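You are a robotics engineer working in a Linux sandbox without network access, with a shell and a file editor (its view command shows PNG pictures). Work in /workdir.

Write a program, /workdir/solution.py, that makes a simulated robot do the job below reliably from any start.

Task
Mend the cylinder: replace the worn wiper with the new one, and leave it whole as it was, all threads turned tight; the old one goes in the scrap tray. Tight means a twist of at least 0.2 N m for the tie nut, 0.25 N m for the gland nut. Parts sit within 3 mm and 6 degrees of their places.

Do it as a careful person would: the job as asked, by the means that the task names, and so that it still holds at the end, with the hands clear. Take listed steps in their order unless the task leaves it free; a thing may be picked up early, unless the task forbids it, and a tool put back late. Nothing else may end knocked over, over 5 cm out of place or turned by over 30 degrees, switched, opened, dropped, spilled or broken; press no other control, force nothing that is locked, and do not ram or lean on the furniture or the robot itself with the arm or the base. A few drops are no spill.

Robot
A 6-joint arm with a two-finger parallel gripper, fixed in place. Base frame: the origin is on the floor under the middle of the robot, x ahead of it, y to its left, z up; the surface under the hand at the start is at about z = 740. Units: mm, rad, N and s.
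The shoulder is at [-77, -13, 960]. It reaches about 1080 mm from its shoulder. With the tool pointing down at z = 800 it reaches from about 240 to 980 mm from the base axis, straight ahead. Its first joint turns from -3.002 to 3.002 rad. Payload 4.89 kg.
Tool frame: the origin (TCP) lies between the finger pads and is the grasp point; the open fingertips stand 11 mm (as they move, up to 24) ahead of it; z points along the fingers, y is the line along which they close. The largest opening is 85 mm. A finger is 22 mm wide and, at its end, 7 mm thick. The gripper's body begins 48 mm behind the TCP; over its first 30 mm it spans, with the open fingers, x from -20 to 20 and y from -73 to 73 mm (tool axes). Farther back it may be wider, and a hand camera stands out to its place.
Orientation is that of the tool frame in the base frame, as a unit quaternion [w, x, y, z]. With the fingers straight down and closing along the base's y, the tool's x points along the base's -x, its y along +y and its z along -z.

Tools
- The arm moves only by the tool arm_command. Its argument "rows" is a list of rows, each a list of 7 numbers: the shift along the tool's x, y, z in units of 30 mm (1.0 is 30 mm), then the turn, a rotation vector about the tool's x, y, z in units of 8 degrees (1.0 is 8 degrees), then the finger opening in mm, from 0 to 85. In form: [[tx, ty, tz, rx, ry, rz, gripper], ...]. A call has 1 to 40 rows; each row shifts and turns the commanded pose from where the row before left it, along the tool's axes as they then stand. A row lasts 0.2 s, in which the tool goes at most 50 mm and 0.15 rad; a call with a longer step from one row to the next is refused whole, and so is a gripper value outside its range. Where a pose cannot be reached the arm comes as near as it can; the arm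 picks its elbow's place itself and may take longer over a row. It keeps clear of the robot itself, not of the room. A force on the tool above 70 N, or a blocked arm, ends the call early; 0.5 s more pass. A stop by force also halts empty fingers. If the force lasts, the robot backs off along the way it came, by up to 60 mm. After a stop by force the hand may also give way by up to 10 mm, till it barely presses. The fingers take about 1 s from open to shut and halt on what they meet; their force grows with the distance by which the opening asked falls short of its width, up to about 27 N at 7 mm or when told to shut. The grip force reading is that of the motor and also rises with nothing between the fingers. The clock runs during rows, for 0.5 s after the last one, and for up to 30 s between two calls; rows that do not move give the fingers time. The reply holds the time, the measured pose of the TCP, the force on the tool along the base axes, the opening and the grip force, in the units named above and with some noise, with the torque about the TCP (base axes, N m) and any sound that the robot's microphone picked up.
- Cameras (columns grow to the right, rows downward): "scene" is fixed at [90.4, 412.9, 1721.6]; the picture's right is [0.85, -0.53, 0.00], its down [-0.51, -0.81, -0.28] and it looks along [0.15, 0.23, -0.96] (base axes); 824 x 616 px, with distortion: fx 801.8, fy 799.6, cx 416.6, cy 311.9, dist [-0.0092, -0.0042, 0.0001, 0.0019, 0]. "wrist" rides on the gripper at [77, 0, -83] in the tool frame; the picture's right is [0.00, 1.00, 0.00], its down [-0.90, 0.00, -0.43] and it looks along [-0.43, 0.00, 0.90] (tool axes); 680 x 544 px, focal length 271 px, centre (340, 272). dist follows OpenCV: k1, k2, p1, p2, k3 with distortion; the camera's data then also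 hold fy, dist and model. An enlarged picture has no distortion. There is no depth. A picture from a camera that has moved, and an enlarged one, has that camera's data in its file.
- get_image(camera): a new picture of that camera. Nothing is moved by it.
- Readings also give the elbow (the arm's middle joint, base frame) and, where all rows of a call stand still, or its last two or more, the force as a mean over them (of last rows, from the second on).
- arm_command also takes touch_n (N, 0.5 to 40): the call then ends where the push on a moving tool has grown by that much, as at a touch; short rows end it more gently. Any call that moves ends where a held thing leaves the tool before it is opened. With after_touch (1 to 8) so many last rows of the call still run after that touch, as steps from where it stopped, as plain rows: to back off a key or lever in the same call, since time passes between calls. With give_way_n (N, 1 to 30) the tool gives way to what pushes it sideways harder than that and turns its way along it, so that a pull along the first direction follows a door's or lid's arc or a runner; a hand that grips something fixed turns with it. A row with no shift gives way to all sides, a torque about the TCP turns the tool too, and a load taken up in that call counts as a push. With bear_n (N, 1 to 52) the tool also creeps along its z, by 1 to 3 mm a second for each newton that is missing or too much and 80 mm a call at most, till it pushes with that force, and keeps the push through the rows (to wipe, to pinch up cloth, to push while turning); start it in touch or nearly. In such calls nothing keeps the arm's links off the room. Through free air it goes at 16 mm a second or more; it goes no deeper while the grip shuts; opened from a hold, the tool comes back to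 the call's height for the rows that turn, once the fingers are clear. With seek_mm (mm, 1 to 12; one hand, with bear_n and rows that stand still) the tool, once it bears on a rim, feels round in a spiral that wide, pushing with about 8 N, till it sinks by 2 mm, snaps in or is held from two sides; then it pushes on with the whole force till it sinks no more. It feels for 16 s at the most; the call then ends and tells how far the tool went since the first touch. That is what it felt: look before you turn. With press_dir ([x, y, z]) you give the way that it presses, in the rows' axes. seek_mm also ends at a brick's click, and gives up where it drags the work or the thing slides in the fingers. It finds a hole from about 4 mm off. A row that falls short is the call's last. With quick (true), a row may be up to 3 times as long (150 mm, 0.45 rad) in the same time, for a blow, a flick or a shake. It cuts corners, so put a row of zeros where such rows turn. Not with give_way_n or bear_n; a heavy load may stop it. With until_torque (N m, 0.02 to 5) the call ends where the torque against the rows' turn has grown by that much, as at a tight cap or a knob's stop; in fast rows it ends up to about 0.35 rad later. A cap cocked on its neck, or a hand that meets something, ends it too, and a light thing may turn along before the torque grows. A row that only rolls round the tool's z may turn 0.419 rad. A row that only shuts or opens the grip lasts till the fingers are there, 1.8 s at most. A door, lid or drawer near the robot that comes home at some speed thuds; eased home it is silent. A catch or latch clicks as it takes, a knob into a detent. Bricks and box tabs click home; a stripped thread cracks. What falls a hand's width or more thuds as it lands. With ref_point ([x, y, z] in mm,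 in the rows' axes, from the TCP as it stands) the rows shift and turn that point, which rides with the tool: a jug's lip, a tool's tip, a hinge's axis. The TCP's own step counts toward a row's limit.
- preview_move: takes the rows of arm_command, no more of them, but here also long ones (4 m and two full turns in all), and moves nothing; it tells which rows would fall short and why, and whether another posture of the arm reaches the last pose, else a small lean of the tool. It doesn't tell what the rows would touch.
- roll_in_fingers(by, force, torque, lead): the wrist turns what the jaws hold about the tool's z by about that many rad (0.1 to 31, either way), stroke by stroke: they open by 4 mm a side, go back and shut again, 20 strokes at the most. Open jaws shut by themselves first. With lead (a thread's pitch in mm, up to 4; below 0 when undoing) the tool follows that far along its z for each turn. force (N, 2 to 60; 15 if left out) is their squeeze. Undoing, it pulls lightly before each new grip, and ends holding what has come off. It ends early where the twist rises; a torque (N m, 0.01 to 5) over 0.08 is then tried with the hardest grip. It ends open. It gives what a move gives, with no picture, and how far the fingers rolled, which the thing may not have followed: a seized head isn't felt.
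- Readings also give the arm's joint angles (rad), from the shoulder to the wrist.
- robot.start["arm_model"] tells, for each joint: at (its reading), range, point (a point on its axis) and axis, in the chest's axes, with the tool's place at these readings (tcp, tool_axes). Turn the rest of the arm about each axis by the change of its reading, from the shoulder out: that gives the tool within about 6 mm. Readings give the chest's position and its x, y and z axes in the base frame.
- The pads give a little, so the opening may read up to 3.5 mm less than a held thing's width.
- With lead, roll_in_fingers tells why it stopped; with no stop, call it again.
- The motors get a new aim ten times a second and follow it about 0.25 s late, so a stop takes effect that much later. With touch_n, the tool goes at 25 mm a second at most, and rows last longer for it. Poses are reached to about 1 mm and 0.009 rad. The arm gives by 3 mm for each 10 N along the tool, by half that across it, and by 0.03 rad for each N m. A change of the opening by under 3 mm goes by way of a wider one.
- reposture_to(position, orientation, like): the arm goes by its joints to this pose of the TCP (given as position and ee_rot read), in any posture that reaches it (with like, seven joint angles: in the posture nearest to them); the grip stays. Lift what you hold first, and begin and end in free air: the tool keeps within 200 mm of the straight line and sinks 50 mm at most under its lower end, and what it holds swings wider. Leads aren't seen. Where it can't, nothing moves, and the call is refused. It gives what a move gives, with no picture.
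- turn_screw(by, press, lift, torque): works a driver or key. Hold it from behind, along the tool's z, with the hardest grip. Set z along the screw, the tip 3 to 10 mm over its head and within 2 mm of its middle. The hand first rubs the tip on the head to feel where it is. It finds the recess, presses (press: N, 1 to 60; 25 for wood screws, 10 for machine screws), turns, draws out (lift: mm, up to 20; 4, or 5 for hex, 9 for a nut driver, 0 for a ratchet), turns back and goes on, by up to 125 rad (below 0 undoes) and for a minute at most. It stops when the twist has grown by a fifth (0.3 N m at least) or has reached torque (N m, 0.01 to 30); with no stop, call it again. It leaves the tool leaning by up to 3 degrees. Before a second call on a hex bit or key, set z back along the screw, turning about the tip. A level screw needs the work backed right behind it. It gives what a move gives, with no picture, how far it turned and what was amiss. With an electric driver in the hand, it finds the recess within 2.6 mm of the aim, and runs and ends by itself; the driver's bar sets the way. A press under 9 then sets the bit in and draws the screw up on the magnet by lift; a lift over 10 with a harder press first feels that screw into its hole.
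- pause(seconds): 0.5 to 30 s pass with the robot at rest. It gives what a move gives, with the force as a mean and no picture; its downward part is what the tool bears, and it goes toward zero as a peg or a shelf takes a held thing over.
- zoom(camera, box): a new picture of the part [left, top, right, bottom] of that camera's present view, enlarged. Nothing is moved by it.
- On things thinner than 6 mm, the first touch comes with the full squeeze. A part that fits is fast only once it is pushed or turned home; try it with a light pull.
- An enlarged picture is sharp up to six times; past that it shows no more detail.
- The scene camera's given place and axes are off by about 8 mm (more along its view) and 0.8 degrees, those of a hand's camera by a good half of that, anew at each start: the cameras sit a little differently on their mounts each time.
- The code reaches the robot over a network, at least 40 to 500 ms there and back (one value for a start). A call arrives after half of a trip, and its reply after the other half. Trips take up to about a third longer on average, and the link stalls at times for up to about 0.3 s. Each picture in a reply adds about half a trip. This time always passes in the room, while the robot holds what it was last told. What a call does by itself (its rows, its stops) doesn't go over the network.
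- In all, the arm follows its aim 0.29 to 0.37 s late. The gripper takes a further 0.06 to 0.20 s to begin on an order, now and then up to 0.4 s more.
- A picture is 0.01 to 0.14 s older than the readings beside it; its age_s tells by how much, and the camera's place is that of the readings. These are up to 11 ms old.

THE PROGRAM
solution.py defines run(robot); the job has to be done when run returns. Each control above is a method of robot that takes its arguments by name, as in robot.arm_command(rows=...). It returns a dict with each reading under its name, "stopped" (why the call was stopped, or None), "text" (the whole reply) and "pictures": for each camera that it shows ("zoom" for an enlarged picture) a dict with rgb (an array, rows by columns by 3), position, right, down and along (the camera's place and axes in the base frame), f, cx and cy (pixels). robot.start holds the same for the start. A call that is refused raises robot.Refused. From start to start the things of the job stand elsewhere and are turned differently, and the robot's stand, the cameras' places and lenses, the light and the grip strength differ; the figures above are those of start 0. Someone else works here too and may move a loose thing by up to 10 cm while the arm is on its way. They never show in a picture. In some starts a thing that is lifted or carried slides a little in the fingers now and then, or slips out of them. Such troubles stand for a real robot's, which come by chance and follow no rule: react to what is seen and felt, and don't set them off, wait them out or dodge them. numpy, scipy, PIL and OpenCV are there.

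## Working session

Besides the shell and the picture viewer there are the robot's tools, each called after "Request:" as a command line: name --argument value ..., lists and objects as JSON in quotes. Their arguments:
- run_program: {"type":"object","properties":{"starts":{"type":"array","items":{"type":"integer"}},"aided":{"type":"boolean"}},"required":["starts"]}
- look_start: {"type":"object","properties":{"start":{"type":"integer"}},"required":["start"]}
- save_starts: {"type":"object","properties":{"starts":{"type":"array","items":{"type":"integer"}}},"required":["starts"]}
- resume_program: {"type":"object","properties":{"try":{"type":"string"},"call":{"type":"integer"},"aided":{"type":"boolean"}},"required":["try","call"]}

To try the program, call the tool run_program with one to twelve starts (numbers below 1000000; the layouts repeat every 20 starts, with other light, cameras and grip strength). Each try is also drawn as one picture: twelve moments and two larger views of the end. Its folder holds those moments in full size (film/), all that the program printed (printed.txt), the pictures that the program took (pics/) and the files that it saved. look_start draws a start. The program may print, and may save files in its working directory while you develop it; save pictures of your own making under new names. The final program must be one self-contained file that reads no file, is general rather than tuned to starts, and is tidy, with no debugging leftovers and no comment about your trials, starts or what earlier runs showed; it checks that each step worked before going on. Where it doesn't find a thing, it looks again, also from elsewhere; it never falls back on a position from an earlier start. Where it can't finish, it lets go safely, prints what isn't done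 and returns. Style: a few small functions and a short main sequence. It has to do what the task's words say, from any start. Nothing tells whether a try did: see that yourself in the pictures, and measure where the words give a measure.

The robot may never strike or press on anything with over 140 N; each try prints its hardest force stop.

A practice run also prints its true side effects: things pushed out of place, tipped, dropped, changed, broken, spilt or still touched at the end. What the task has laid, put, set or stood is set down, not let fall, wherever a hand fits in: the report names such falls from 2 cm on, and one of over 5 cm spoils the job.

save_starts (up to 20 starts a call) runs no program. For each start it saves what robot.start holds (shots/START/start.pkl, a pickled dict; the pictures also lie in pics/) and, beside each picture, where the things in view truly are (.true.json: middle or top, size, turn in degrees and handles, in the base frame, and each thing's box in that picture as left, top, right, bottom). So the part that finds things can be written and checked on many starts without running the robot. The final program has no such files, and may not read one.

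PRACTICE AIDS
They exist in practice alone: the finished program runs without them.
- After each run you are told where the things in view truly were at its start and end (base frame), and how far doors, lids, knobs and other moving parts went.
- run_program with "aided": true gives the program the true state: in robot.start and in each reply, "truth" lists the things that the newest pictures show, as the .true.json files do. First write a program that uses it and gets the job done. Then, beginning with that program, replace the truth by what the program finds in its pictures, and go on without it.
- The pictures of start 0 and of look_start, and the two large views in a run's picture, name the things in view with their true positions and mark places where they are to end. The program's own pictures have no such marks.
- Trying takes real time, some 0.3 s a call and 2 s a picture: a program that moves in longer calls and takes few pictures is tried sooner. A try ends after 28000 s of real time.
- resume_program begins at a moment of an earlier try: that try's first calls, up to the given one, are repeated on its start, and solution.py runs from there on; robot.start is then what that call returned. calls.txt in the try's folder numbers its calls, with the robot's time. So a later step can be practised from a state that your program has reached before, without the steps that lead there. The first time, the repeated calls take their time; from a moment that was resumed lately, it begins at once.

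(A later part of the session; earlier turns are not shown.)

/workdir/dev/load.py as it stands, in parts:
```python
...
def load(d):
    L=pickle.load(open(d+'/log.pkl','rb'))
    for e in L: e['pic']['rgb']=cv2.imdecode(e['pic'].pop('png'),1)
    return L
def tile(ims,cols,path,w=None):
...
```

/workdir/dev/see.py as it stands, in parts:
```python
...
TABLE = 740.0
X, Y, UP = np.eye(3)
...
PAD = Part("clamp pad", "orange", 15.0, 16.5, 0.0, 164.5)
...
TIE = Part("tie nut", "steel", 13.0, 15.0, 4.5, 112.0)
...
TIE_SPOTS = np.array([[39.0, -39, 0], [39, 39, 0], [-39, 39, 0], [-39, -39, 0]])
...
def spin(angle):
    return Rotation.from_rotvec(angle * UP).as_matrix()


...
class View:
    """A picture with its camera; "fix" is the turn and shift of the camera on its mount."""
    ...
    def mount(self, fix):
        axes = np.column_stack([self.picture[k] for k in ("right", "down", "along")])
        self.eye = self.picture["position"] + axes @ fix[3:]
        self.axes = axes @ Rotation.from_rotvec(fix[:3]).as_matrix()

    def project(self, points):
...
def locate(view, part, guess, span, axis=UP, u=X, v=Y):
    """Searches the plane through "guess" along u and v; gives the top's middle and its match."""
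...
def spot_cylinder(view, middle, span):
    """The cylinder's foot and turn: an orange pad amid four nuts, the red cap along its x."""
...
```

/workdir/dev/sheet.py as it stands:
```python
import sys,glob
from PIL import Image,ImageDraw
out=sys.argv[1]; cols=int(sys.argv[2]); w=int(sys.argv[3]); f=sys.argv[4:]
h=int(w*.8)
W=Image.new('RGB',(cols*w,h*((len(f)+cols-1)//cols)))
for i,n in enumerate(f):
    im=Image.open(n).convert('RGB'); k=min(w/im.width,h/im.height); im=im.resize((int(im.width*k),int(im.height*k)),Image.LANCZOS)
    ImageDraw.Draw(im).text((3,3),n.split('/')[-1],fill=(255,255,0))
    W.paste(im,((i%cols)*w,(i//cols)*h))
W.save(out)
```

```bash
cd /workdir; cat dev/t1.py; cat dev/e7.py; cat dev/load.py; cat dev/e10.py; head -60 all.txt
```

```text
import sys,time,json; sys.path.insert(0,'dev')
from see import *; from load import *
np.set_printoptions(precision=2,suppress=True)
for s in range(20):
    d=pickle.load(open(f'shots/{s}/start.pkl','rb'))
    t=json.load(open(f'shots/{s}/pics/000_scene.true.json'))['things']; g=[x for x in t if x['name']=='gland nut'][0]
    t0=time.time(); r=spot_cylinder(View(d['pictures']['scene']),np.array([400.,0,0]),900)
    print(s,None if r is None else (r[0][:2]-g['centre'][:2],round((np.degrees(r[1])-g['yaw']+180)%360-180,1),round(r[2],2),np.array(r[3])),round(time.time()-t0,1))
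for s in (1,4,9,13,16,18):
    L=load(f'runs/009_start{s}')
    g=[x for x in L[0]['truth'] if x['name']=='gland nut'][0]
    for e in L[:2]:
        r=spot_cylinder(View(e['pic']),np.array(g['centre']),200)
        print(s,None if r is None else (r[0][:2]-g['centre'][:2],round((np.degrees(r[1])-g['yaw']+180)%360-180,1),round(r[2],2),np.array(r[3])))
def zoom_at(robot,a,p,half):
    cam=a.p+a.R@[77,0,-83]; v=a.R.T@(np.array(p)-cam)
    x=v[1]; y=v@[-.903,0,-.429]; z=v@[-.429,0,.903]
    u=340+271*x/z; w=272+271*y/z; h=271*half/z
    return robot.zoom(camera='wrist',box=[int(max(0,u-1.25*h)),int(max(0,w-h)),int(min(680,u+1.25*h)),int(min(544,w+h))])
def run(robot):
    a=Arm(robot); log=[]
    def keep(tag,r):
        for k,p in r['pictures'].items():
            p=dict(p); p['png']=cv2.imencode('.png',p.pop('rgb'))[1]
            log.append(dict(tag=tag,pic=p,p=a.p.copy(),R=a.R.copy(),truth=r.get('truth')))
    g=truth(robot.start,'gland nut')[0]; c=np.array(g['centre'])*[1,1,0]; cy=np.radians(g['yaw']); y=cy+np.pi/2
    a.go(c+[0,0,1060],down(y),hold=2); a.show('over')
    r=robot.get_image(camera='wrist'); keep('survey',r); tell(r,'leaflet')
    keep('z',zoom_at(robot,a,c+[0,0,860],85))
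    for z,dy in ((1000,-1.5),(1000,1.5),(930,1.5),(930,0),(930,-1.5)):
        a.go(c+[3,-2,z],down(y+dy),hold=2,turn=.14); keep('z',zoom_at(robot,a,c+[0,0,865],70))
    a.go(c+[0,0,960],down(y),hold=2)
    if TIE:
        for k in range(4):
            ang=cy+np.pi/4+k*np.pi/2; s=c+55.15*np.array([np.cos(ang),np.sin(ang),0])
            yy=y+(ang-y+np.pi/2)%np.pi-np.pi/2
            a.go(s+[0,0,950],down(yy),grip=42); a.go(s+[0,0,865],hold=2); a.set(0); a.show('tie')
            m=[]
            for i in range(7):
                roll(a,.05); m.append(a.last['moment'][2])
            print(m); a.set(42); a.sync(); a.go(s+[0,0,950])
        r=robot.get_image(camera='wrist'); tell(r,'tie nut')
    pickle.dump(log,open('log.pkl','wb'))
import pickle,cv2,numpy as np,glob
def load(d):
    L=pickle.load(open(d+'/log.pkl','rb'))
    for e in L: e['pic']['rgb']=cv2.imdecode(e['pic'].pop('png'),1)
    return L
def tile(ims,cols,path,w=None):
    if w: ims=[cv2.resize(i,(w,int(i.shape[0]*w/i.shape[1])),interpolation=cv2.INTER_AREA) for i in ims]
    h=max(i.shape[0] for i in ims); w=max(i.shape[1] for i in ims)
    W=np.zeros((h*((len(ims)+cols-1)//cols),w*cols,3),np.uint8)
    for k,i in enumerate(ims):
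        if i.ndim==2: i=np.dstack([i]*3)
        W[(k//cols)*h:(k//cols)*h+i.shape[0],(k%cols)*w:(k%cols)*w+i.shape[1]]=i
    cv2.imwrite(path,W[:,:,::-1])
def yaw_of(robot,name,s):
    r=robot.get_image(camera='wrist')
    return [t['yaw'] for t in r['truth'] if t['name']==name and np.hypot(*(np.array(t['centre'])-s)[:2])<5][0]
def run(robot):
    a=Arm(robot)
    g=truth(robot.start,'gland nut')[0]; c=np.array(g['centre'])*[1,1,0]; cy=np.radians(g['yaw']); y=cy+np.pi/2
    a.go(c+[0,0,1000],down(y),hold=2)
    for k in range(4):
        ang=cy+np.pi/4+k*np.pi/2; s=c+55.15*np.array([np.cos(ang),np.sin(ang),0])
        yy=y+(ang-y+np.pi/2)%np.pi-np.pi/2
        a.go(s+[0,0,950],down(yy),grip=42); a.go(s+[0,0,864],hold=2)
        for j in range(8):
            a.set(0); m=[]
            if k==0:
                for i in range(3): m.append(roll(a,.06)['moment'][2])
            if k==1:
                m.append(roll(a,.14)['moment'][2]); m.append(a.set(0)['moment'][2]); m.append(a.set(0)['moment'][2])
            if k==2:
                for i in range(4): m.append(roll(a,.09)['moment'][2])
            if k==3:
                m.append(roll(a,.35,step=.06)['moment'][2])
            print(k,j,m,yaw_of(robot,'tie nut',s)-g['yaw'],a.last['force'],extra(a.last)[-20:] if 'heard' in extra(a.last) else '')
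            if k!=2:
                a.set(32); a.sync(); a.go(s+[0,0,864],down(yy-(j+1)*.1*(k==1)))
        a.set(42); a.sync(); a.go(s+[0,0,950]); print('end',yaw_of(robot,'tie nut',s)-g['yaw'])
0 [-116.4, 430.5, 1072.5] [-0.001, 0.0, 1.0, -0.001] [1.667, -0.094, 0.0, 1.841, 1.745, 1.569, 1.667] [0.2, 0.0, 960.1] [  90.4  412.9 1721.6] [ 0.1468  0.2325 -0.9614] 801.8 (616, 824, 3) 271.0 (544, 680, 3) None
     cylinder barrel [280.0, 670.0, 793.0] [58.0, 58.0, 55.0] 0.0 [766.0, 821.0]
     piston rod [280.0, 670.0, 835.0] [49.0, 49.0, 125.0] 0.0 [772.0, 897.0]
     cylinder head [297.0, 670.0, 834.0] [136.0, 102.0, 34.0] 0.0 [817.0, 851.0]
     wiper [113.0, 683.0, 745.0] [29.0, 29.0, 11.0] 27.0 [740.0, 751.0]
     tie nut [241.0, 631.0, 844.0] [26.0, 26.0, 15.0] 0.0 [837.0, 852.0]
     tie nut [241.0, 709.0, 844.0] [26.0, 26.0, 15.0] 0.0 [837.0, 852.0]
     tie nut [319.0, 631.0, 844.0] [26.0, 26.0, 15.0] 0.0 [837.0, 852.0]
     tie nut [319.0, 709.0, 844.0] [26.0, 26.0, 15.0] 0.0 [837.0, 852.0]
     port cap [204.0, 670.0, 776.0] [19.0, 19.0, 14.0] 0.0 [769.0, 784.0]
     port cap [356.0, 670.0, 847.0] [19.0, 19.0, 14.0] 0.0 [840.0, 855.0]
     gland nut [280.0, 670.0, 859.0] [46.0, 46.0, 32.0] 0.0 [843.0, 875.0]
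     clamp pad [280.0, 670.0, 896.0] [30.0, 30.0, 16.0] 0.0 [888.0, 905.0]
     scrap [318.0, 519.0, 744.0] [104.0, 79.0] 47.0 None
1 [621.2, -100.4, 1043.9] [0.0, 0.0, 1.0, 0.0] [-0.415, 0.173, 0.0, 1.635, 1.81, 1.571, -0.415] [-0.1, 0.2, 959.9] [ 603.3   25.4 1748.5] [ 0.0439  0.3224 -0.9456] 765.4 (616, 824, 3) 271.0 (544, 680, 3) None
     cylinder head [684.0, 405.0, 834.0] [136.0, 102.0, 34.0] -45.0 [817.0, 851.0]
     wiper [810.0, 272.0, 745.0] [29.0, 29.0, 11.0] 29.0 [740.0, 751.0]
     tie nut [617.0, 417.0, 844.0] [26.0, 26.0, 15.0] -45.0 [837.0, 852.0]
     tie nut [672.0, 472.0, 844.0] [26.0, 26.0, 15.0] -45.0 [837.0, 852.0]
     tie nut [672.0, 362.0, 844.0] [26.0, 26.0, 15.0] -45.0 [837.0, 852.0]
     tie nut [727.0, 417.0, 844.0] [26.0, 26.0, 15.0] -45.0 [837.0, 852.0]
     port cap [618.0, 471.0, 776.0] [19.0, 19.0, 14.0] -45.0 [769.0, 784.0]
     port cap [725.0, 364.0, 847.0] [19.0, 19.0, 14.0] -45.0 [840.0, 855.0]
     gland nut [672.0, 417.0, 859.0] [46.0, 46.0, 32.0] -45.0 [843.0, 875.0]
     clamp pad [672.0, 417.0, 896.0] [30.0, 30.0, 16.0] -45.0 [888.0, 905.0]
     scrap [636.0, 217.0, 744.0] [104.0, 79.0] 25.0 None
     scrap tray [636.0, 217.0, 754.0] [110.0, 85.0, 28.0] 25.0 [740.0, 768.0]
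2 [386.0, 486.2, 1068.4] [0.0, -0.001, 1.0, 0.0] [0.749, 0.197, 0.0, 1.543, 1.74, 1.571, 0.749] [-0.0, -0.1, 959.9] [ 526.3  153.2 1749.9] [ 0.2919  0.0843 -0.9527] 827.9 (616, 824, 3) 271.0 (544, 680, 3) None
     cylinder barrel [742.0, 347.0, 793.0] [58.0, 58.0, 55.0] -45.0 [766.0, 821.0]
     piston rod [742.0, 347.0, 835.0] [49.0, 49.0, 125.0] -45.0 [772.0, 897.0]
     cylinder head [754.0, 335.0, 834.0] [136.0, 102.0, 34.0] -45.0 [817.0, 851.0]
     wiper [696.0, 149.0, 745.0] [29.0, 29.0, 11.0] -157.0 [740.0, 751.0]
     tie nut [687.0, 347.0, 844.0] [26.0, 26.0, 15.0] -45.0 [837.0, 852.0]
     tie nut [742.0, 402.0, 844.0] [26.0, 26.0, 15.0] -45.0 [837.0, 852.0]
     tie nut [742.0, 291.0, 844.0] [26.0, 26.0, 15.0] -45.0 [837.0, 852.0]
     tie nut [798.0, 347.0, 844.0] [26.0, 26.0, 15.0] -45.0 [837.0, 852.0]
     port cap [689.0, 400.0, 776.0] [19.0, 19.0, 14.0] -45.0 [769.0, 784.0]
     port cap [796.0, 293.0, 847.0] [19.0, 19.0, 14.0] -45.0 [840.0, 855.0]
     gland nut [742.0, 347.0, 859.0] [46.0, 46.0, 32.0] -45.0 [843.0, 875.0]
     clamp pad [742.0, 347.0, 896.0] [30.0, 30.0, 16.0] -45.0 [888.0, 905.0]
     scrap [892.0, 132.0, 744.0] [104.0, 79.0] 82.0 None
3 [285.5, 443.4, 1120.9] [0.0, 0.0, 1.0, 0.0] [0.827, -0.03, 0.0, 1.656, 1.627, 1.571, 0.827] [0.0, -0.0, 959.9] [ 520.9  192.6 1787.8] [ 0.0984  0.2045 -0.9739] 693.6 (616, 824, 3) 271.0 (544, 680, 3) None
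     cylinder barrel [778.0, 311.0, 793.0] [58.0, 58.0, 55.0] -45.0 [766.0, 821.0]
     piston rod [778.0, 311.0, 835.0] [49.0, 49.0, 125.0] -45.0 [772.0, 897.0]
     cylinder head [790.0, 299.0, 834.0] [136.0, 102.0, 34.0] -45.0 [817.0, 851.0]
     wiper [623.0, 447.0, 745.0] [29.0, 29.0, 11.0] 61.0 [740.0, 751.0]
     tie nut [723.0, 311.0, 844.0] [26.0, 26.0, 15.0] -45.0 [837.0, 852.0]
     tie nut [778.0, 366.0, 844.0] [26.0, 26.0, 15.0] -45.0 [837.0, 852.0]
     tie nut [778.0, 256.0, 844.0] [26.0, 26.0, 15.0] -45.0 [837.0, 852.0]
     tie nut [833.0, 311.0, 844.0] [26.0, 26.0, 15.0] -45.0 [837.0, 852.0]
     port cap [724.0, 365.0, 776.0] [19.0, 19.0, 14.0] -45.0 [769.0, 784.0]
     port cap [832.0, 257.0, 847.0] [19.0, 19.0, 14.0] -45.0 [840.0, 855.0]
     gland nut [778.0, 311.0, 859.0] [46.0, 46.0, 32.0] -45.0 [843.0, 875.0]
     clamp pad [778.0, 311.0, 896.0] [30.0, 30.0, 16.0] -45.0 [888.0, 905.0]
     scrap [936.0, 231.0, 744.0] [104.0, 79.0] 155.0 None
4 [174.1, 402.0, 1028.2] [0.0, 0.0, 1.0, 0.0] [0.967, -0.192, 0.0, 2.04, 1.847, 1.571, 0.967] [0.1, 0.1, 959.9] [ 289.2  350.7 1759.3] [ 0.4007  0.0015 -0.9162] 827.9 (616, 824, 3) 271.0 (544, 680, 3) None
     cylinder barrel [707.0, 382.0, 793.0] [58.0, 58.0, 55.0] -45.0 [766.0, 821.0]
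     cylinder head [719.0, 370.0, 834.0] [136.0, 102.0, 34.0] -45.0 [817.0, 851.0]
     wiper [774.0, 495.0, 745.0] [29.0, 29.0, 11.0] 159.0 [740.0, 751.0]
     tie nut [652.0, 382.0, 844.0] [26.0, 26.0, 15.0] -45.0 [837.0, 852.0]
```

View /workdir/start0/pics/000_scene.png

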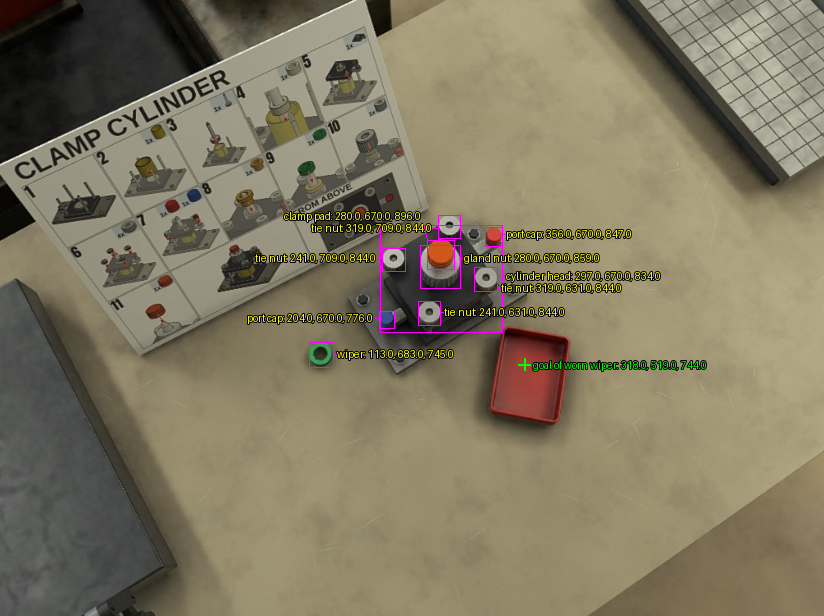

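```bash
cd /workdir; ls runs/005_start0/pics runs/006_start0/pics runs/003_start0/pics; cat dev/e5.py; cat dev/e6.py; python3 -c "
import sys; sys.path.insert(0,'dev')
from load import *
ims=[]
for s in (4,13,18):
    L=load(f'runs/009_start{s}')
    ims+=[L[i]['pic']['rgb'] for i in (0,2,4,5)]
tile(ims,4,'v/a.png',480)
"
```

```text
runs/003_start0/pics:
000_scene.json
000_scene.png
000_wrist.json
000_wrist.png
003_wrist.json
003_wrist.png
004_zoom.json
004_zoom.png
007_wrist.json
007_wrist.png
010_wrist.json
010_wrist.png
014_wrist.json
014_wrist.png
026_wrist.json
026_wrist.png
027_zoom.json
027_zoom.png
028_zoom.json
028_zoom.png

runs/005_start0/pics:
064_wrist.json
064_wrist.png
065_zoom.json
065_zoom.png
072_wrist.json
072_wrist.png
073_zoom.json
073_zoom.png
076_wrist.json
076_wrist.png
077_zoom.json
077_zoom.png
079_zoom.json
079_zoom.png
081_zoom.json
081_zoom.png
092_wrist.json
092_wrist.png
093_zoom.json
093_zoom.png
094_zoom.json
094_zoom.png

runs/006_start0/pics:
103_zoom.json
103_zoom.png
120_wrist.json
120_wrist.png
121_zoom.json
121_zoom.png
124_wrist.json
124_wrist.png
127_wrist.json
127_wrist.png
128_zoom.json
128_zoom.png
149_wrist.json
149_wrist.png
150_zoom.json
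150_zoom.png
152_wrist.json
152_wrist.png
def roll(a,ang,step=.4,lead=0,hold=0,**kw):
    n=int(np.ceil(abs(ang)/step))
    dz=lead*ang/2/np.pi
    rows=[[0,0,dz/n/30,0,0,ang/n/np.radians(8),a.grip]]*n+[[0]*6+[a.grip]]*hold
    r=a.take(a.r.arm_command(rows=[[float(x) for x in q] for q in rows],**kw))
    a.cp=a.cp+a.cR[:,2]*dz; a.cR=a.cR@Rot.from_rotvec([0,0,ang]).as_matrix()
    if r['stopped']: a.sync()
    return r
def run(robot):
    a=Arm(robot,0)
    c=np.array([280,670.,0]); y=np.pi/2
    a.go(c+[0,0,885.5],down(y),hold=3); a.show('press')
    roll(a,2.4,lead=1.5,until_torque=.15,hold=3); a.show('turn')
    for k in range(8):
        a.set(56); z=a.cp[2]
        roll(a,-4.7 if k==0 or not stop else -1.5); a.show('back')
        a.set(0); a.show('shut')
        r=roll(a,4.7,step=.2,lead=1.5,until_torque=.12,hold=3); a.show('turn')
        tell(robot.get_image(camera='wrist'),'gland nut')
        stop=r['stopped']
        if stop: break
    for k in range(14):
        roll(a,.03,hold=3); a.show('inc')
        if abs(a.last['moment'][2])>.5: break
    tell(robot.get_image(camera='wrist'),'gland nut')
def run(robot):
    a=Arm(robot,0)
    for k in range(22):
        roll(a,.06,hold=2); a.show('inc')
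        if k%3==2: tell(robot.get_image(camera='wrist'),'gland nut')
    a.set(56); a.set(0); a.show('regrip')
    for t in (.6,1,1.5,2.5):
        a.take(robot.roll_in_fingers(by=1.5,force=40,lead=1.5,torque=t)); a.show('roll')
        tell(robot.get_image(camera='wrist'),'gland nut')
```

View /workdir/v/a.png

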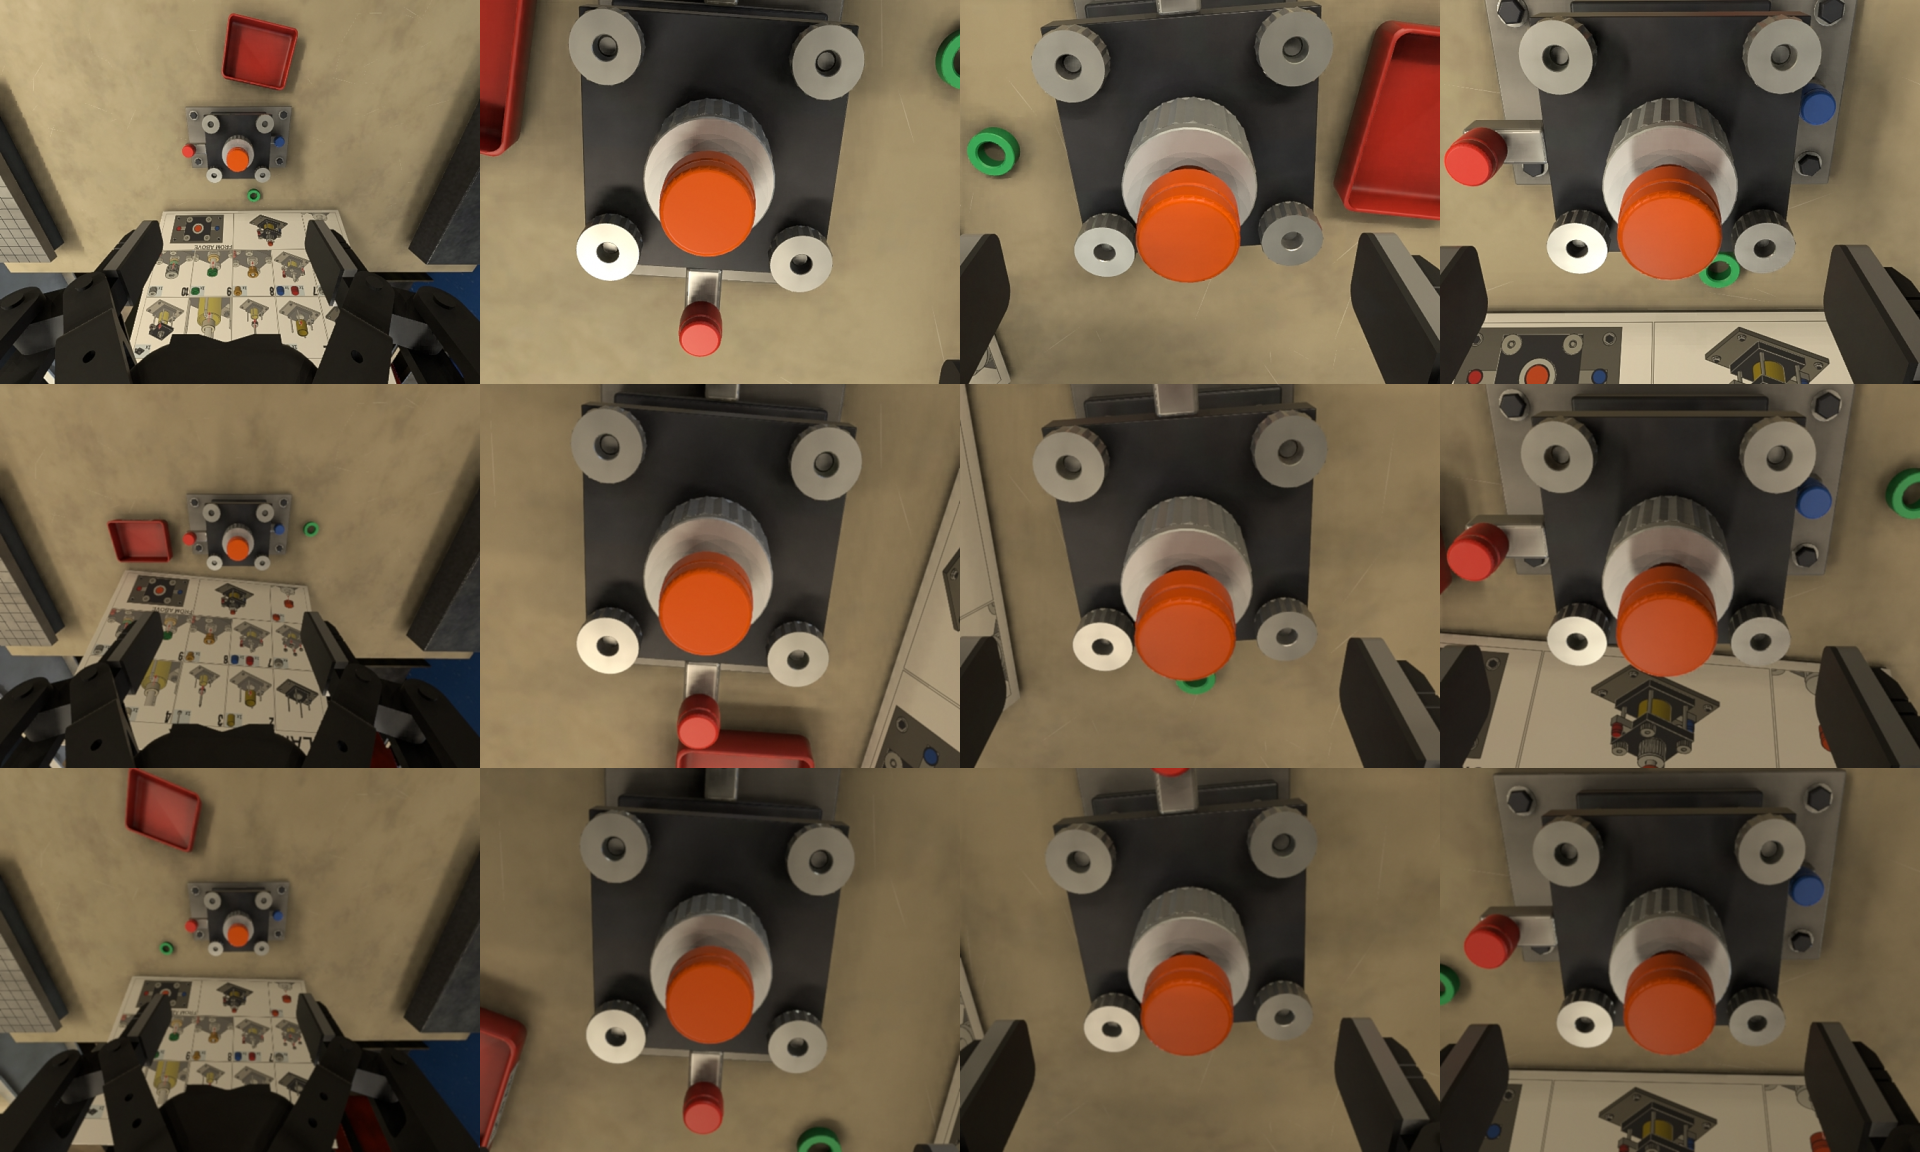

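```bash
cd /workdir; python3 dev/sheet.py v/b.png 5 380 runs/003_start0/pics/02[678]*.png runs/005_start0/pics/*.png runs/006_start0/pics/*.png; cat dev/e3.py dev/e4.py
```

```text
def run(robot):
    a=Arm(robot,0)
    c=np.array([280,670.,0]); y=np.pi/2
    a.show('start')
    yaw=np.arctan2(-a.R[1,0],-a.R[0,0])
    a.go(c+[0,0,892],down(yaw)); a.show('str')
    a.go(c+[0,0,945],step=6); a.show('up')
    a.go(c+[0,0,945],down(y),turn=.14); a.show('up')
    tell(robot.get_image(camera='wrist'),'gland nut')
    robot.zoom(camera='wrist',box=[240,280,440,440])
    s=np.array([110,570.,0])
    a.go(s+[0,0,960]); a.go(s+[0,0,790]); a.show('low')
    a.go(s+[0,0,755],touch_n=3,step=3); a.show('touch')
    a.set(62); a.show('open')
    a.go(s+[0,0,860]); a.show('up')
    tell(robot.get_image(camera='wrist'),'gland nut')
    robot.zoom(camera='wrist',box=[240,190,440,350])
    a.go(s+[0,0,960]); a.show('up')
    a.go(c+[0,0,940],grip=45); a.show('over')
    r=robot.get_image(camera='wrist'); print(r['truth'][-6:])
    robot.zoom(camera='wrist',box=[270,210,410,322])
    a.go(c+[0,-30,900],down(y)@Rot.from_rotvec([0,-0.0,0]).as_matrix()) if 0 else None
    a.go(c+[0,0,885],step=20); a.show('at')
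    robot.zoom(camera='wrist',box=[240,260,440,420])
    a.set(0); a.show('shut')
    robot.zoom(camera='wrist',box=[240,260,440,420])
    for i in range(8):
        a.go(a.cp+[0,0,3]); a.show('pull')
    a.go(c+[0,0,950],step=6); a.show('up')
    r=robot.get_image(camera='wrist'); print(r['truth'][-6:])
    robot.zoom(camera='wrist',box=[240,260,440,420])
    robot.zoom(camera='wrist',box=[270,210,410,322])
def run(robot):
    a=Arm(robot,0)
    c=np.array([280,670.,0]); y=np.pi/2
    a.go(c+[0,0,950],down(y))
    s=np.array([318,519.,0])
    a.go(s+[0,0,950]); a.go(s+[0,0,780]); a.show('low')
    a.go(s+[0,0,755],touch_n=3,step=3); a.show('touch')
    a.set(40); a.go(s+[0,0,950])
    s=np.array([113,683.,0])
    a.go(s+[0,0,950]);a.go(s+[0,0,860],hold=2);robot.zoom(camera='wrist',box=[270,210,410,322]); fine(a,s+[0,0,768]); a.show('at')
    a.set(0); a.show('shut')
    a.go(s+[0,0,950]); a.go(c+[0,0,950]); fine(a,c+[0,0,930]); a.show('over')
    tell(robot.get_image(camera='wrist'),'wiper','worn wiper')
    robot.zoom(camera='wrist',box=[240,260,440,420])
    a.go(c+[0,0,878],touch_n=4,step=3); a.show('touch')
    a.go(a.cp+[0,0,-2],hold=3); a.show('press')
    tell(robot.get_image(camera='wrist'),'wiper')
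    a.set(42); a.go(c+[0,0,950],hold=2)
    tell(robot.get_image(camera='wrist'),'wiper')
    robot.zoom(camera='wrist',box=[270,210,410,322])
    s=np.array([112,571.,0])
    a.go(s+[0,0,950],grip=62); fine(a,s+[0,0,776]); a.show('at')
    a.set(0); a.show('shut')
    a.go(s+[0,0,950]); a.go(c+[0,0,950]); fine(a,c+[0,0,940]); a.show('over')
    tell(robot.get_image(camera='wrist'),'gland nut')
    robot.zoom(camera='wrist',box=[240,260,440,420])
    a.go(c+[0,0,870],touch_n=4,step=3); a.show('touch')
    tell(robot.get_image(camera='wrist'),'gland nut')
```

View /workdir/v/b.png

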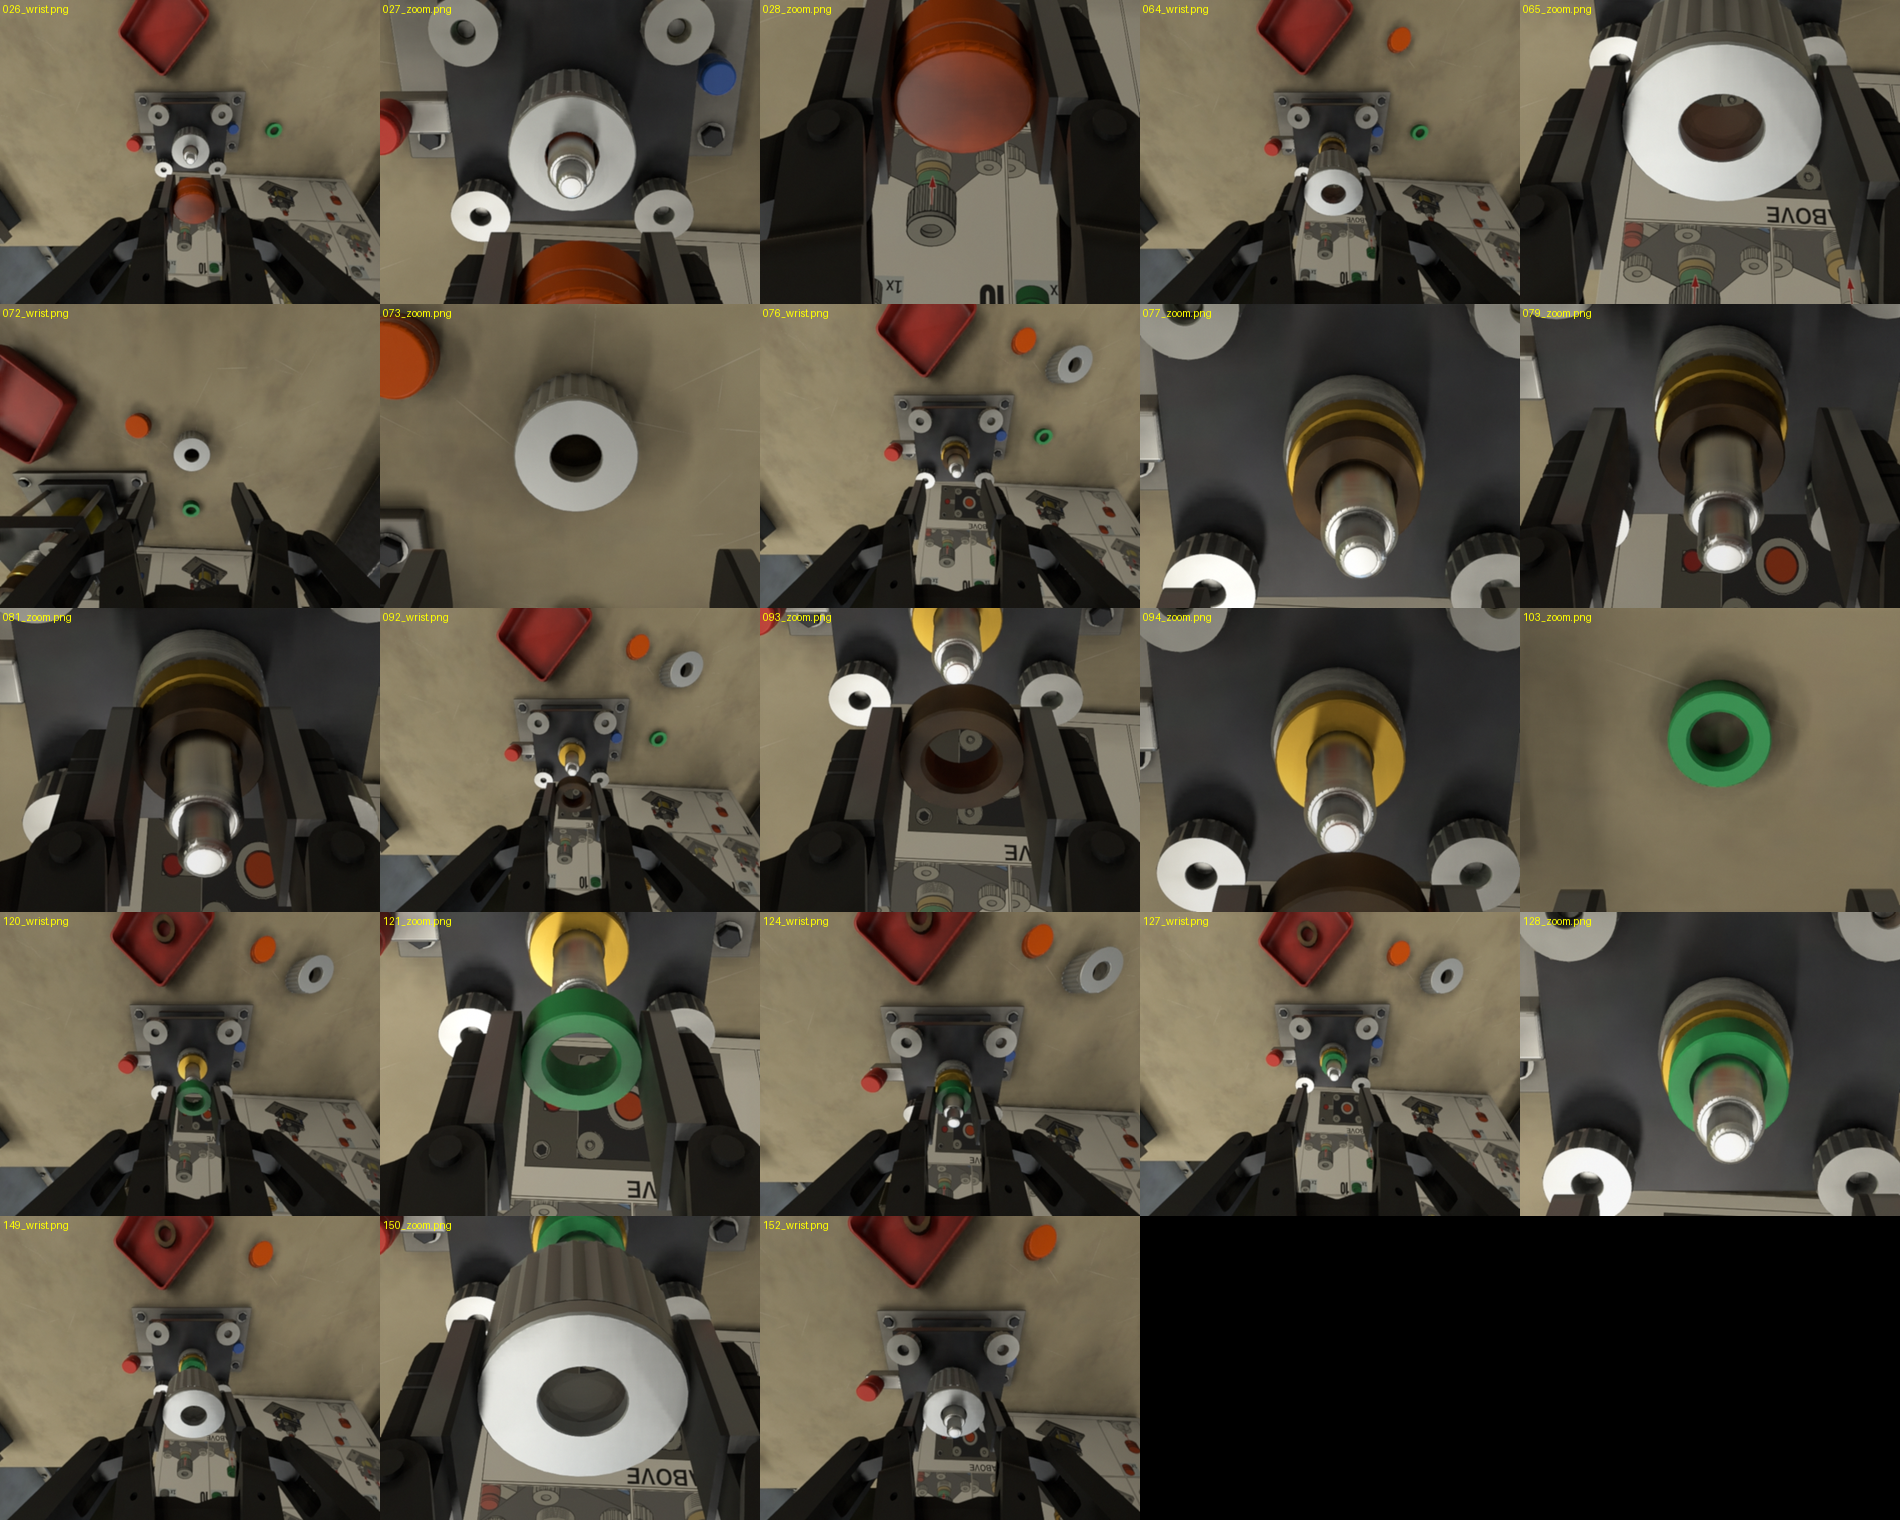

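```bash
cd /workdir; cat > dev/t2.py <<'E'
import sys,time,json; sys.path.insert(0,'dev')
from see import *; from load import *
np.set_printoptions(precision=2,suppress=True,linewidth=200)
MARKS=[(TIE,s) for s in TIE_SPOTS]+[(PAD,np.zeros(3))]
def calibrate(views,foot,yaw):
    state=np.r_[np.zeros(6),foot,yaw]
    def tops(state): return [state[6:9]+spin(state[9])@spot+part.seat*UP for part,spot in MARKS]
    def misfit(state):
        for v in views: v.mount(state[:6])
        t=tops(state)
        e=[(v.project(t[k])-px)*200/v.picture['f'] for v,k,px in seen]
        return np.r_[np.concatenate(e),state[:3]*5,state[3:6]*.01,(state[8]-TABLE)*.1]
    for span in (13.5,3,1.5):
        seen=[]
        for v in views:
            for k,top in enumerate(tops(state)):
                top,score=locate(v,MARKS[k][0],top,span)
                if score>.5: seen.append((v,k,v.project(top)))
        r=least_squares(misfit,state,loss='soft_l1',f_scale=.3,x_scale='jac'); state=r.x
        e=misfit(state)
        print('   ',span,len(seen),np.sqrt((e**2).mean()).round(2),np.abs(e).max().round(2),np.degrees(state[:3]),state[3:])
    return state
for s in (1,4,9,13,16,18):
    L=load(f'runs/009_start{s}')
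    g=[x for x in L[0]['truth'] if x['name']=='gland nut'][0]
    r=spot_cylinder(View(L[0]['pic']),np.array(g['centre']),200)
    t0=time.time()
    st=calibrate([View(e['pic']) for e in L[1:]],r[0],r[1])
    print(s,g['centre'],g['yaw'],np.degrees(st[9]),time.time()-t0)
    print([ (e['R'].T@(np.array(e['pic']['position'])-e['p'])).round(1).tolist() for e in L])
E
python3 dev/t2.py
```

```text
    13.5 30 0.19 0.47 [ 0.11  1.42 -3.  ] [ -4.8   -3.95   3.16 671.51 417.75 739.9    5.56]
    3 30 0.38 1.51 [ 0.12  1.38 -2.83] [ -4.66  -3.98   3.11 671.5  417.77 739.92   5.56]
    1.5 30 0.36 1.41 [ 0.12  1.47 -3.14] [ -4.94  -3.91   3.1  671.51 417.77 739.92   5.56]
1 [672.0, 417.0, 859.0] -45.0 318.73583559318956 1.2910919189453125
[[76.5, 0.1, -82.7], [76.6, 0.1, -82.8], [77.3, 0.5, -82.4], [76.4, -0.7, -82.6], [76.5, -0.6, -83.1], [76.0, 0.6, -82.8], [77.1, 0.9, -82.7]]
    13.5 30 0.17 0.53 [-0.04  1.6  -3.58] [ -0.91   5.53   4.65 706.85 381.01 740.14   5.57]
    3 30 0.29 1.25 [-0.06  1.66 -3.72] [ -1.01   5.47   4.8  706.83 381.02 740.12   5.57]
    1.5 30 0.31 1.26 [-0.08  1.69 -3.84] [ -1.09   5.4    4.76 706.79 381.01 740.16   5.58]
4 [707.0, 382.0, 859.0] -45.0 319.5037801371682 1.4120421409606934
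[[77.9, -0.4, -82.8], [77.9, -0.3, -82.8], [76.9, -0.7, -82.9], [77.0, 0.4, -82.9], [77.4, 0.7, -82.7], [77.7, -0.2, -82.7], [76.7, -0.4, -82.6]]
    13.5 30 0.27 1.0 [ 0.14 -0.75  1.83] [   2.43    3.09    1.12  719.94 -180.73  740.09    4.68]
    3 30 0.25 0.95 [ 0.14 -0.81  2.03] [   2.55    3.1     1.08  719.93 -180.71  740.09    4.67]
    1.5 30 0.25 0.94 [ 0.14 -0.88  2.15] [   2.77    3.09    1.07  719.94 -180.73  740.08    4.67]
9 [720.0, -180.0, 859.0] -90.0 267.618149229721 1.3328273296356201
[[77.2, -0.9, -83.2], [77.2, -0.8, -83.2], [76.4, -0.4, -82.9], [77.6, 0.3, -82.8], [77.4, 0.1, -83.1], [77.1, -0.6, -82.8], [76.5, -0.2, -82.7]]
    13.5 30 0.24 1.17 [ 0.06  1.37 -3.61] [  0.6    0.65   0.81 600.23 416.92 739.75   5.56]
    3 30 0.26 1.22 [ 0.04  1.34 -3.58] [  0.68   0.55   0.81 600.24 416.92 739.7    5.56]
    1.5 30 0.26 1.18 [ 0.05  1.3  -3.46] [  0.8    0.57   0.84 600.25 416.91 739.71   5.56]
13 [601.0, 417.0, 859.0] -45.0 318.60621730731623 1.3783791065216064
[[77.5, 0.8, -82.8], [77.5, 0.8, -82.8], [77.1, -0.6, -82.7], [76.5, 0.7, -82.6], [76.7, 0.5, -82.5], [77.5, 0.3, -83.0], [77.0, -0.6, -82.9]]
    13.5 30 0.15 0.39 [ 0.51  0.88 -1.92] [   1.76   -1.75    6.27  719.77 -229.98  740.21    4.74]
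    3 30 0.36 1.63 [ 0.57  1.4  -3.28] [   0.22   -1.53    6.03  719.75 -230.    740.2     4.77]
    1.5 30 0.35 1.45 [ 0.56  0.92 -2.19] [   1.71   -1.51    5.92  719.77 -229.93  740.27    4.75]
16 [720.0, -230.0, 859.0] -90.0 272.14134934082097 1.4256012439727783
[[77.5, 0.5, -82.8], [77.5, 0.5, -82.8], [77.5, -0.2, -82.9], [76.0, 0.6, -82.9], [76.2, 0.4, -82.9], [77.4, 0.6, -82.7], [77.4, -0.3, -82.7]]
    13.5 26 0.5 1.89 [ 0.63  0.96 -1.96] [  0.85   1.91 -12.43 708.03 310.23 739.87   5.54]
    3 30 0.37 1.82 [ 0.19  0.38 -0.8 ] [  2.88  -0.11 -14.59 707.99 310.33 739.99   5.52]
    1.5 30 0.18 0.73 [ 0.23  0.7  -1.53] [  1.78  -0.04 -14.54 707.99 310.32 739.88   5.54]
18 [707.0, 311.0, 859.0] -45.0 317.1372870793838 1.4488720893859863
[[75.7, -0.4, -80.6], [75.8, -0.3, -80.6], [75.1, -0.3, -80.7], [76.5, -0.3, -80.7], [76.6, -0.1, -80.4], [75.7, -0.9, -80.9], [74.9, 0.1, -80.9]]
```

```bash
cd /workdir; cat > dev/t3.py <<'E'
import sys,time,json; sys.path.insert(0,'dev')
from see import *; from load import *
np.set_printoptions(precision=2,suppress=True,linewidth=200)
for s in (1,4,9,13,16,18):
    L=load(f'runs/009_start{s}')
    A=[];b=[]
    for e in L:
        A.append(np.c_[e['R'],np.eye(3)[:,:2]]); b.append(np.array(e['pic']['position'])-e['p'])
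    A=np.vstack(A);b=np.concatenate(b)
    x=np.linalg.lstsq(A,b,rcond=None)[0]; print(s,x,(A@x-b).reshape(-1,3).T.round(1).tolist())
    M=[e['R'].T@np.column_stack([e['pic'][k] for k in ('right','down','along')]) for e in L]
    print([ (Rotation.from_matrix(m@M[0].T).as_rotvec()*1000).round(1).tolist() for m in M])
d=pickle.load(open('shots/18/start.pkl','rb')); print({k:v for k,v in d.items() if k not in('pictures','arm_model')}); print({k:v for k,v in d['pictures']['wrist'].items() if k!='rgb'})
E
python3 dev/t3.py
```

```text
1 [ 76.93  -0.02 -82.73   0.21   0.68] [[0.0, 0.0, 0.1, 0.0, 0.0, -0.0, -0.3], [0.3, 0.4, 0.1, -0.1, -0.0, -0.4, -0.2], [0.0, -0.1, 0.3, 0.2, -0.3, -0.1, -0.0]]
[[0.0, -0.0, 0.0], [0.0, -0.1, 0.1], [-2.6, -1.1, 1.9], [-3.1, 0.9, 2.1], [-2.8, 1.1, 2.4], [-2.0, 2.1, 1.0], [-0.7, 1.3, 3.0]]
4 [ 77.06  -0.04 -82.78  -0.29  -0.6 ] [[-0.0, 0.1, 0.0, 0.1, 0.0, 0.1, -0.3], [0.2, 0.2, -0.0, -0.4, 0.1, -0.0, -0.1], [-0.1, -0.1, -0.1, -0.1, 0.1, 0.1, 0.2]]
[[-0.0, 0.0, 0.0], [0.0, -0.2, 0.1], [-0.2, -0.7, -1.0], [1.7, 0.4, -0.6], [1.4, 0.6, -0.5], [3.0, -0.8, -0.5], [2.9, -0.1, 0.1]]
9 [ 76.94  -0.07 -82.95  -0.24  -0.58] [[0.0, 0.0, 0.1, 0.2, -0.0, -0.1, -0.2], [0.2, 0.1, -0.0, 0.1, -0.1, -0.1, -0.1], [-0.2, -0.2, 0.1, 0.2, -0.1, 0.1, 0.3]]
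[[0.0, 0.0, 0.0], [0.2, -0.1, -0.0], [-0.5, 2.1, 0.8], [2.8, 1.2, 1.7], [2.9, 1.2, 0.9], [0.8, 0.1, 1.3], [-0.6, 0.3, 1.1]]
13 [ 76.83   0.12 -82.77  -0.7   -0.21] [[0.3, 0.3, -0.0, -0.1, -0.4, -0.1, -0.1], [-0.2, -0.2, 0.1, -0.1, -0.1, 0.1, 0.2], [-0.0, -0.0, 0.0, 0.1, 0.2, -0.2, -0.1]]
[[-0.0, -0.0, -0.0], [-0.1, -0.1, 0.1], [-2.0, 0.1, 0.4], [-0.4, -0.3, 0.9], [-0.1, -0.2, 1.3], [-1.6, 0.1, -0.3], [-1.4, 2.8, 0.1]]
16 [ 76.84   0.01 -82.83  -0.48   0.61] [[0.1, 0.1, -0.2, 0.0, -0.1, 0.0, -0.1], [0.1, 0.1, -0.0, -0.2, -0.0, 0.1, 0.0], [-0.0, -0.0, -0.0, -0.1, -0.1, 0.1, 0.1]]
[[0.0, 0.0, -0.0], [0.1, -0.1, 0.1], [-0.3, 1.7, 1.1], [0.6, 3.7, 0.5], [0.9, 3.3, -0.7], [0.5, 0.8, -0.7], [-1.0, 1.3, -0.9]]
18 [ 75.78   0.02 -80.67   0.52  -0.48] [[0.2, 0.3, 0.2, -0.2, -0.1, -0.2, -0.2], [-0.2, -0.2, 0.3, -0.1, 0.1, 0.1, 0.1], [0.1, 0.1, -0.0, -0.1, 0.2, -0.2, -0.2]]
[[0.0, 0.0, 0.0], [-0.1, -0.0, 0.1], [-2.4, -2.2, -2.2], [-2.6, 2.7, -0.0], [-2.6, 2.5, -0.1], [-0.5, -0.6, -0.0], [-2.0, -2.4, -1.2]]
{'stopped': None, 'text': 'clock: 0.0\nposition: [194.0, 395.3, 1113.1]\nee_rot: [0.0, 0.0, 1.0, 0.0]\nforce: [0.0, 0.2, 0.4]\nmoment: [0.02, -0.01, 0.0]\ngrip_width: 85.3\ngrip_force: 0.0\njoint angles: [0.916, -0.229, 0.0, 1.848, 1.618, 1.571, 0.916]\nelbow: [-4.8, -73.4, 1372.5]\nchest position: [0.0, 0.2, 960.0]\nchest axes: [[1.0, 0.0, 0.0], [0.0, 1.0, 0.0], [0.0, 0.0, 1.0]]', 'clock': 0.0, 'position': [194.0, 395.3, 1113.1], 'ee_rot': [0.0, 0.0, 1.0, 0.0], 'force': [0.0, 0.2, 0.4], 'moment': [0.02, -0.01, 0.0], 'grip_width': 85.3, 'grip_force': 0.0, 'joint angles': [0.916, -0.229, 0.0, 1.848, 1.618, 1.571, 0.916], 'elbow': [-4.8, -73.4, 1372.5], 'chest position': [0.0, 0.2, 960.0], 'chest axes': [[1.0, 0.0, 0.0], [0.0, 1.0, 0.0], [0.0, 0.0, 1.0]]}
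{'position': array([ 118.7,  394.5, 1193.8]), 'right': array([-0.,  1., -0.]), 'down': array([0.9 , 0.  , 0.43]), 'along': array([ 0.43, -0.  , -0.9 ]), 'f': 271.0, 'cx': 340.0, 'cy': 272.0, 'age_s': 0.116}
```

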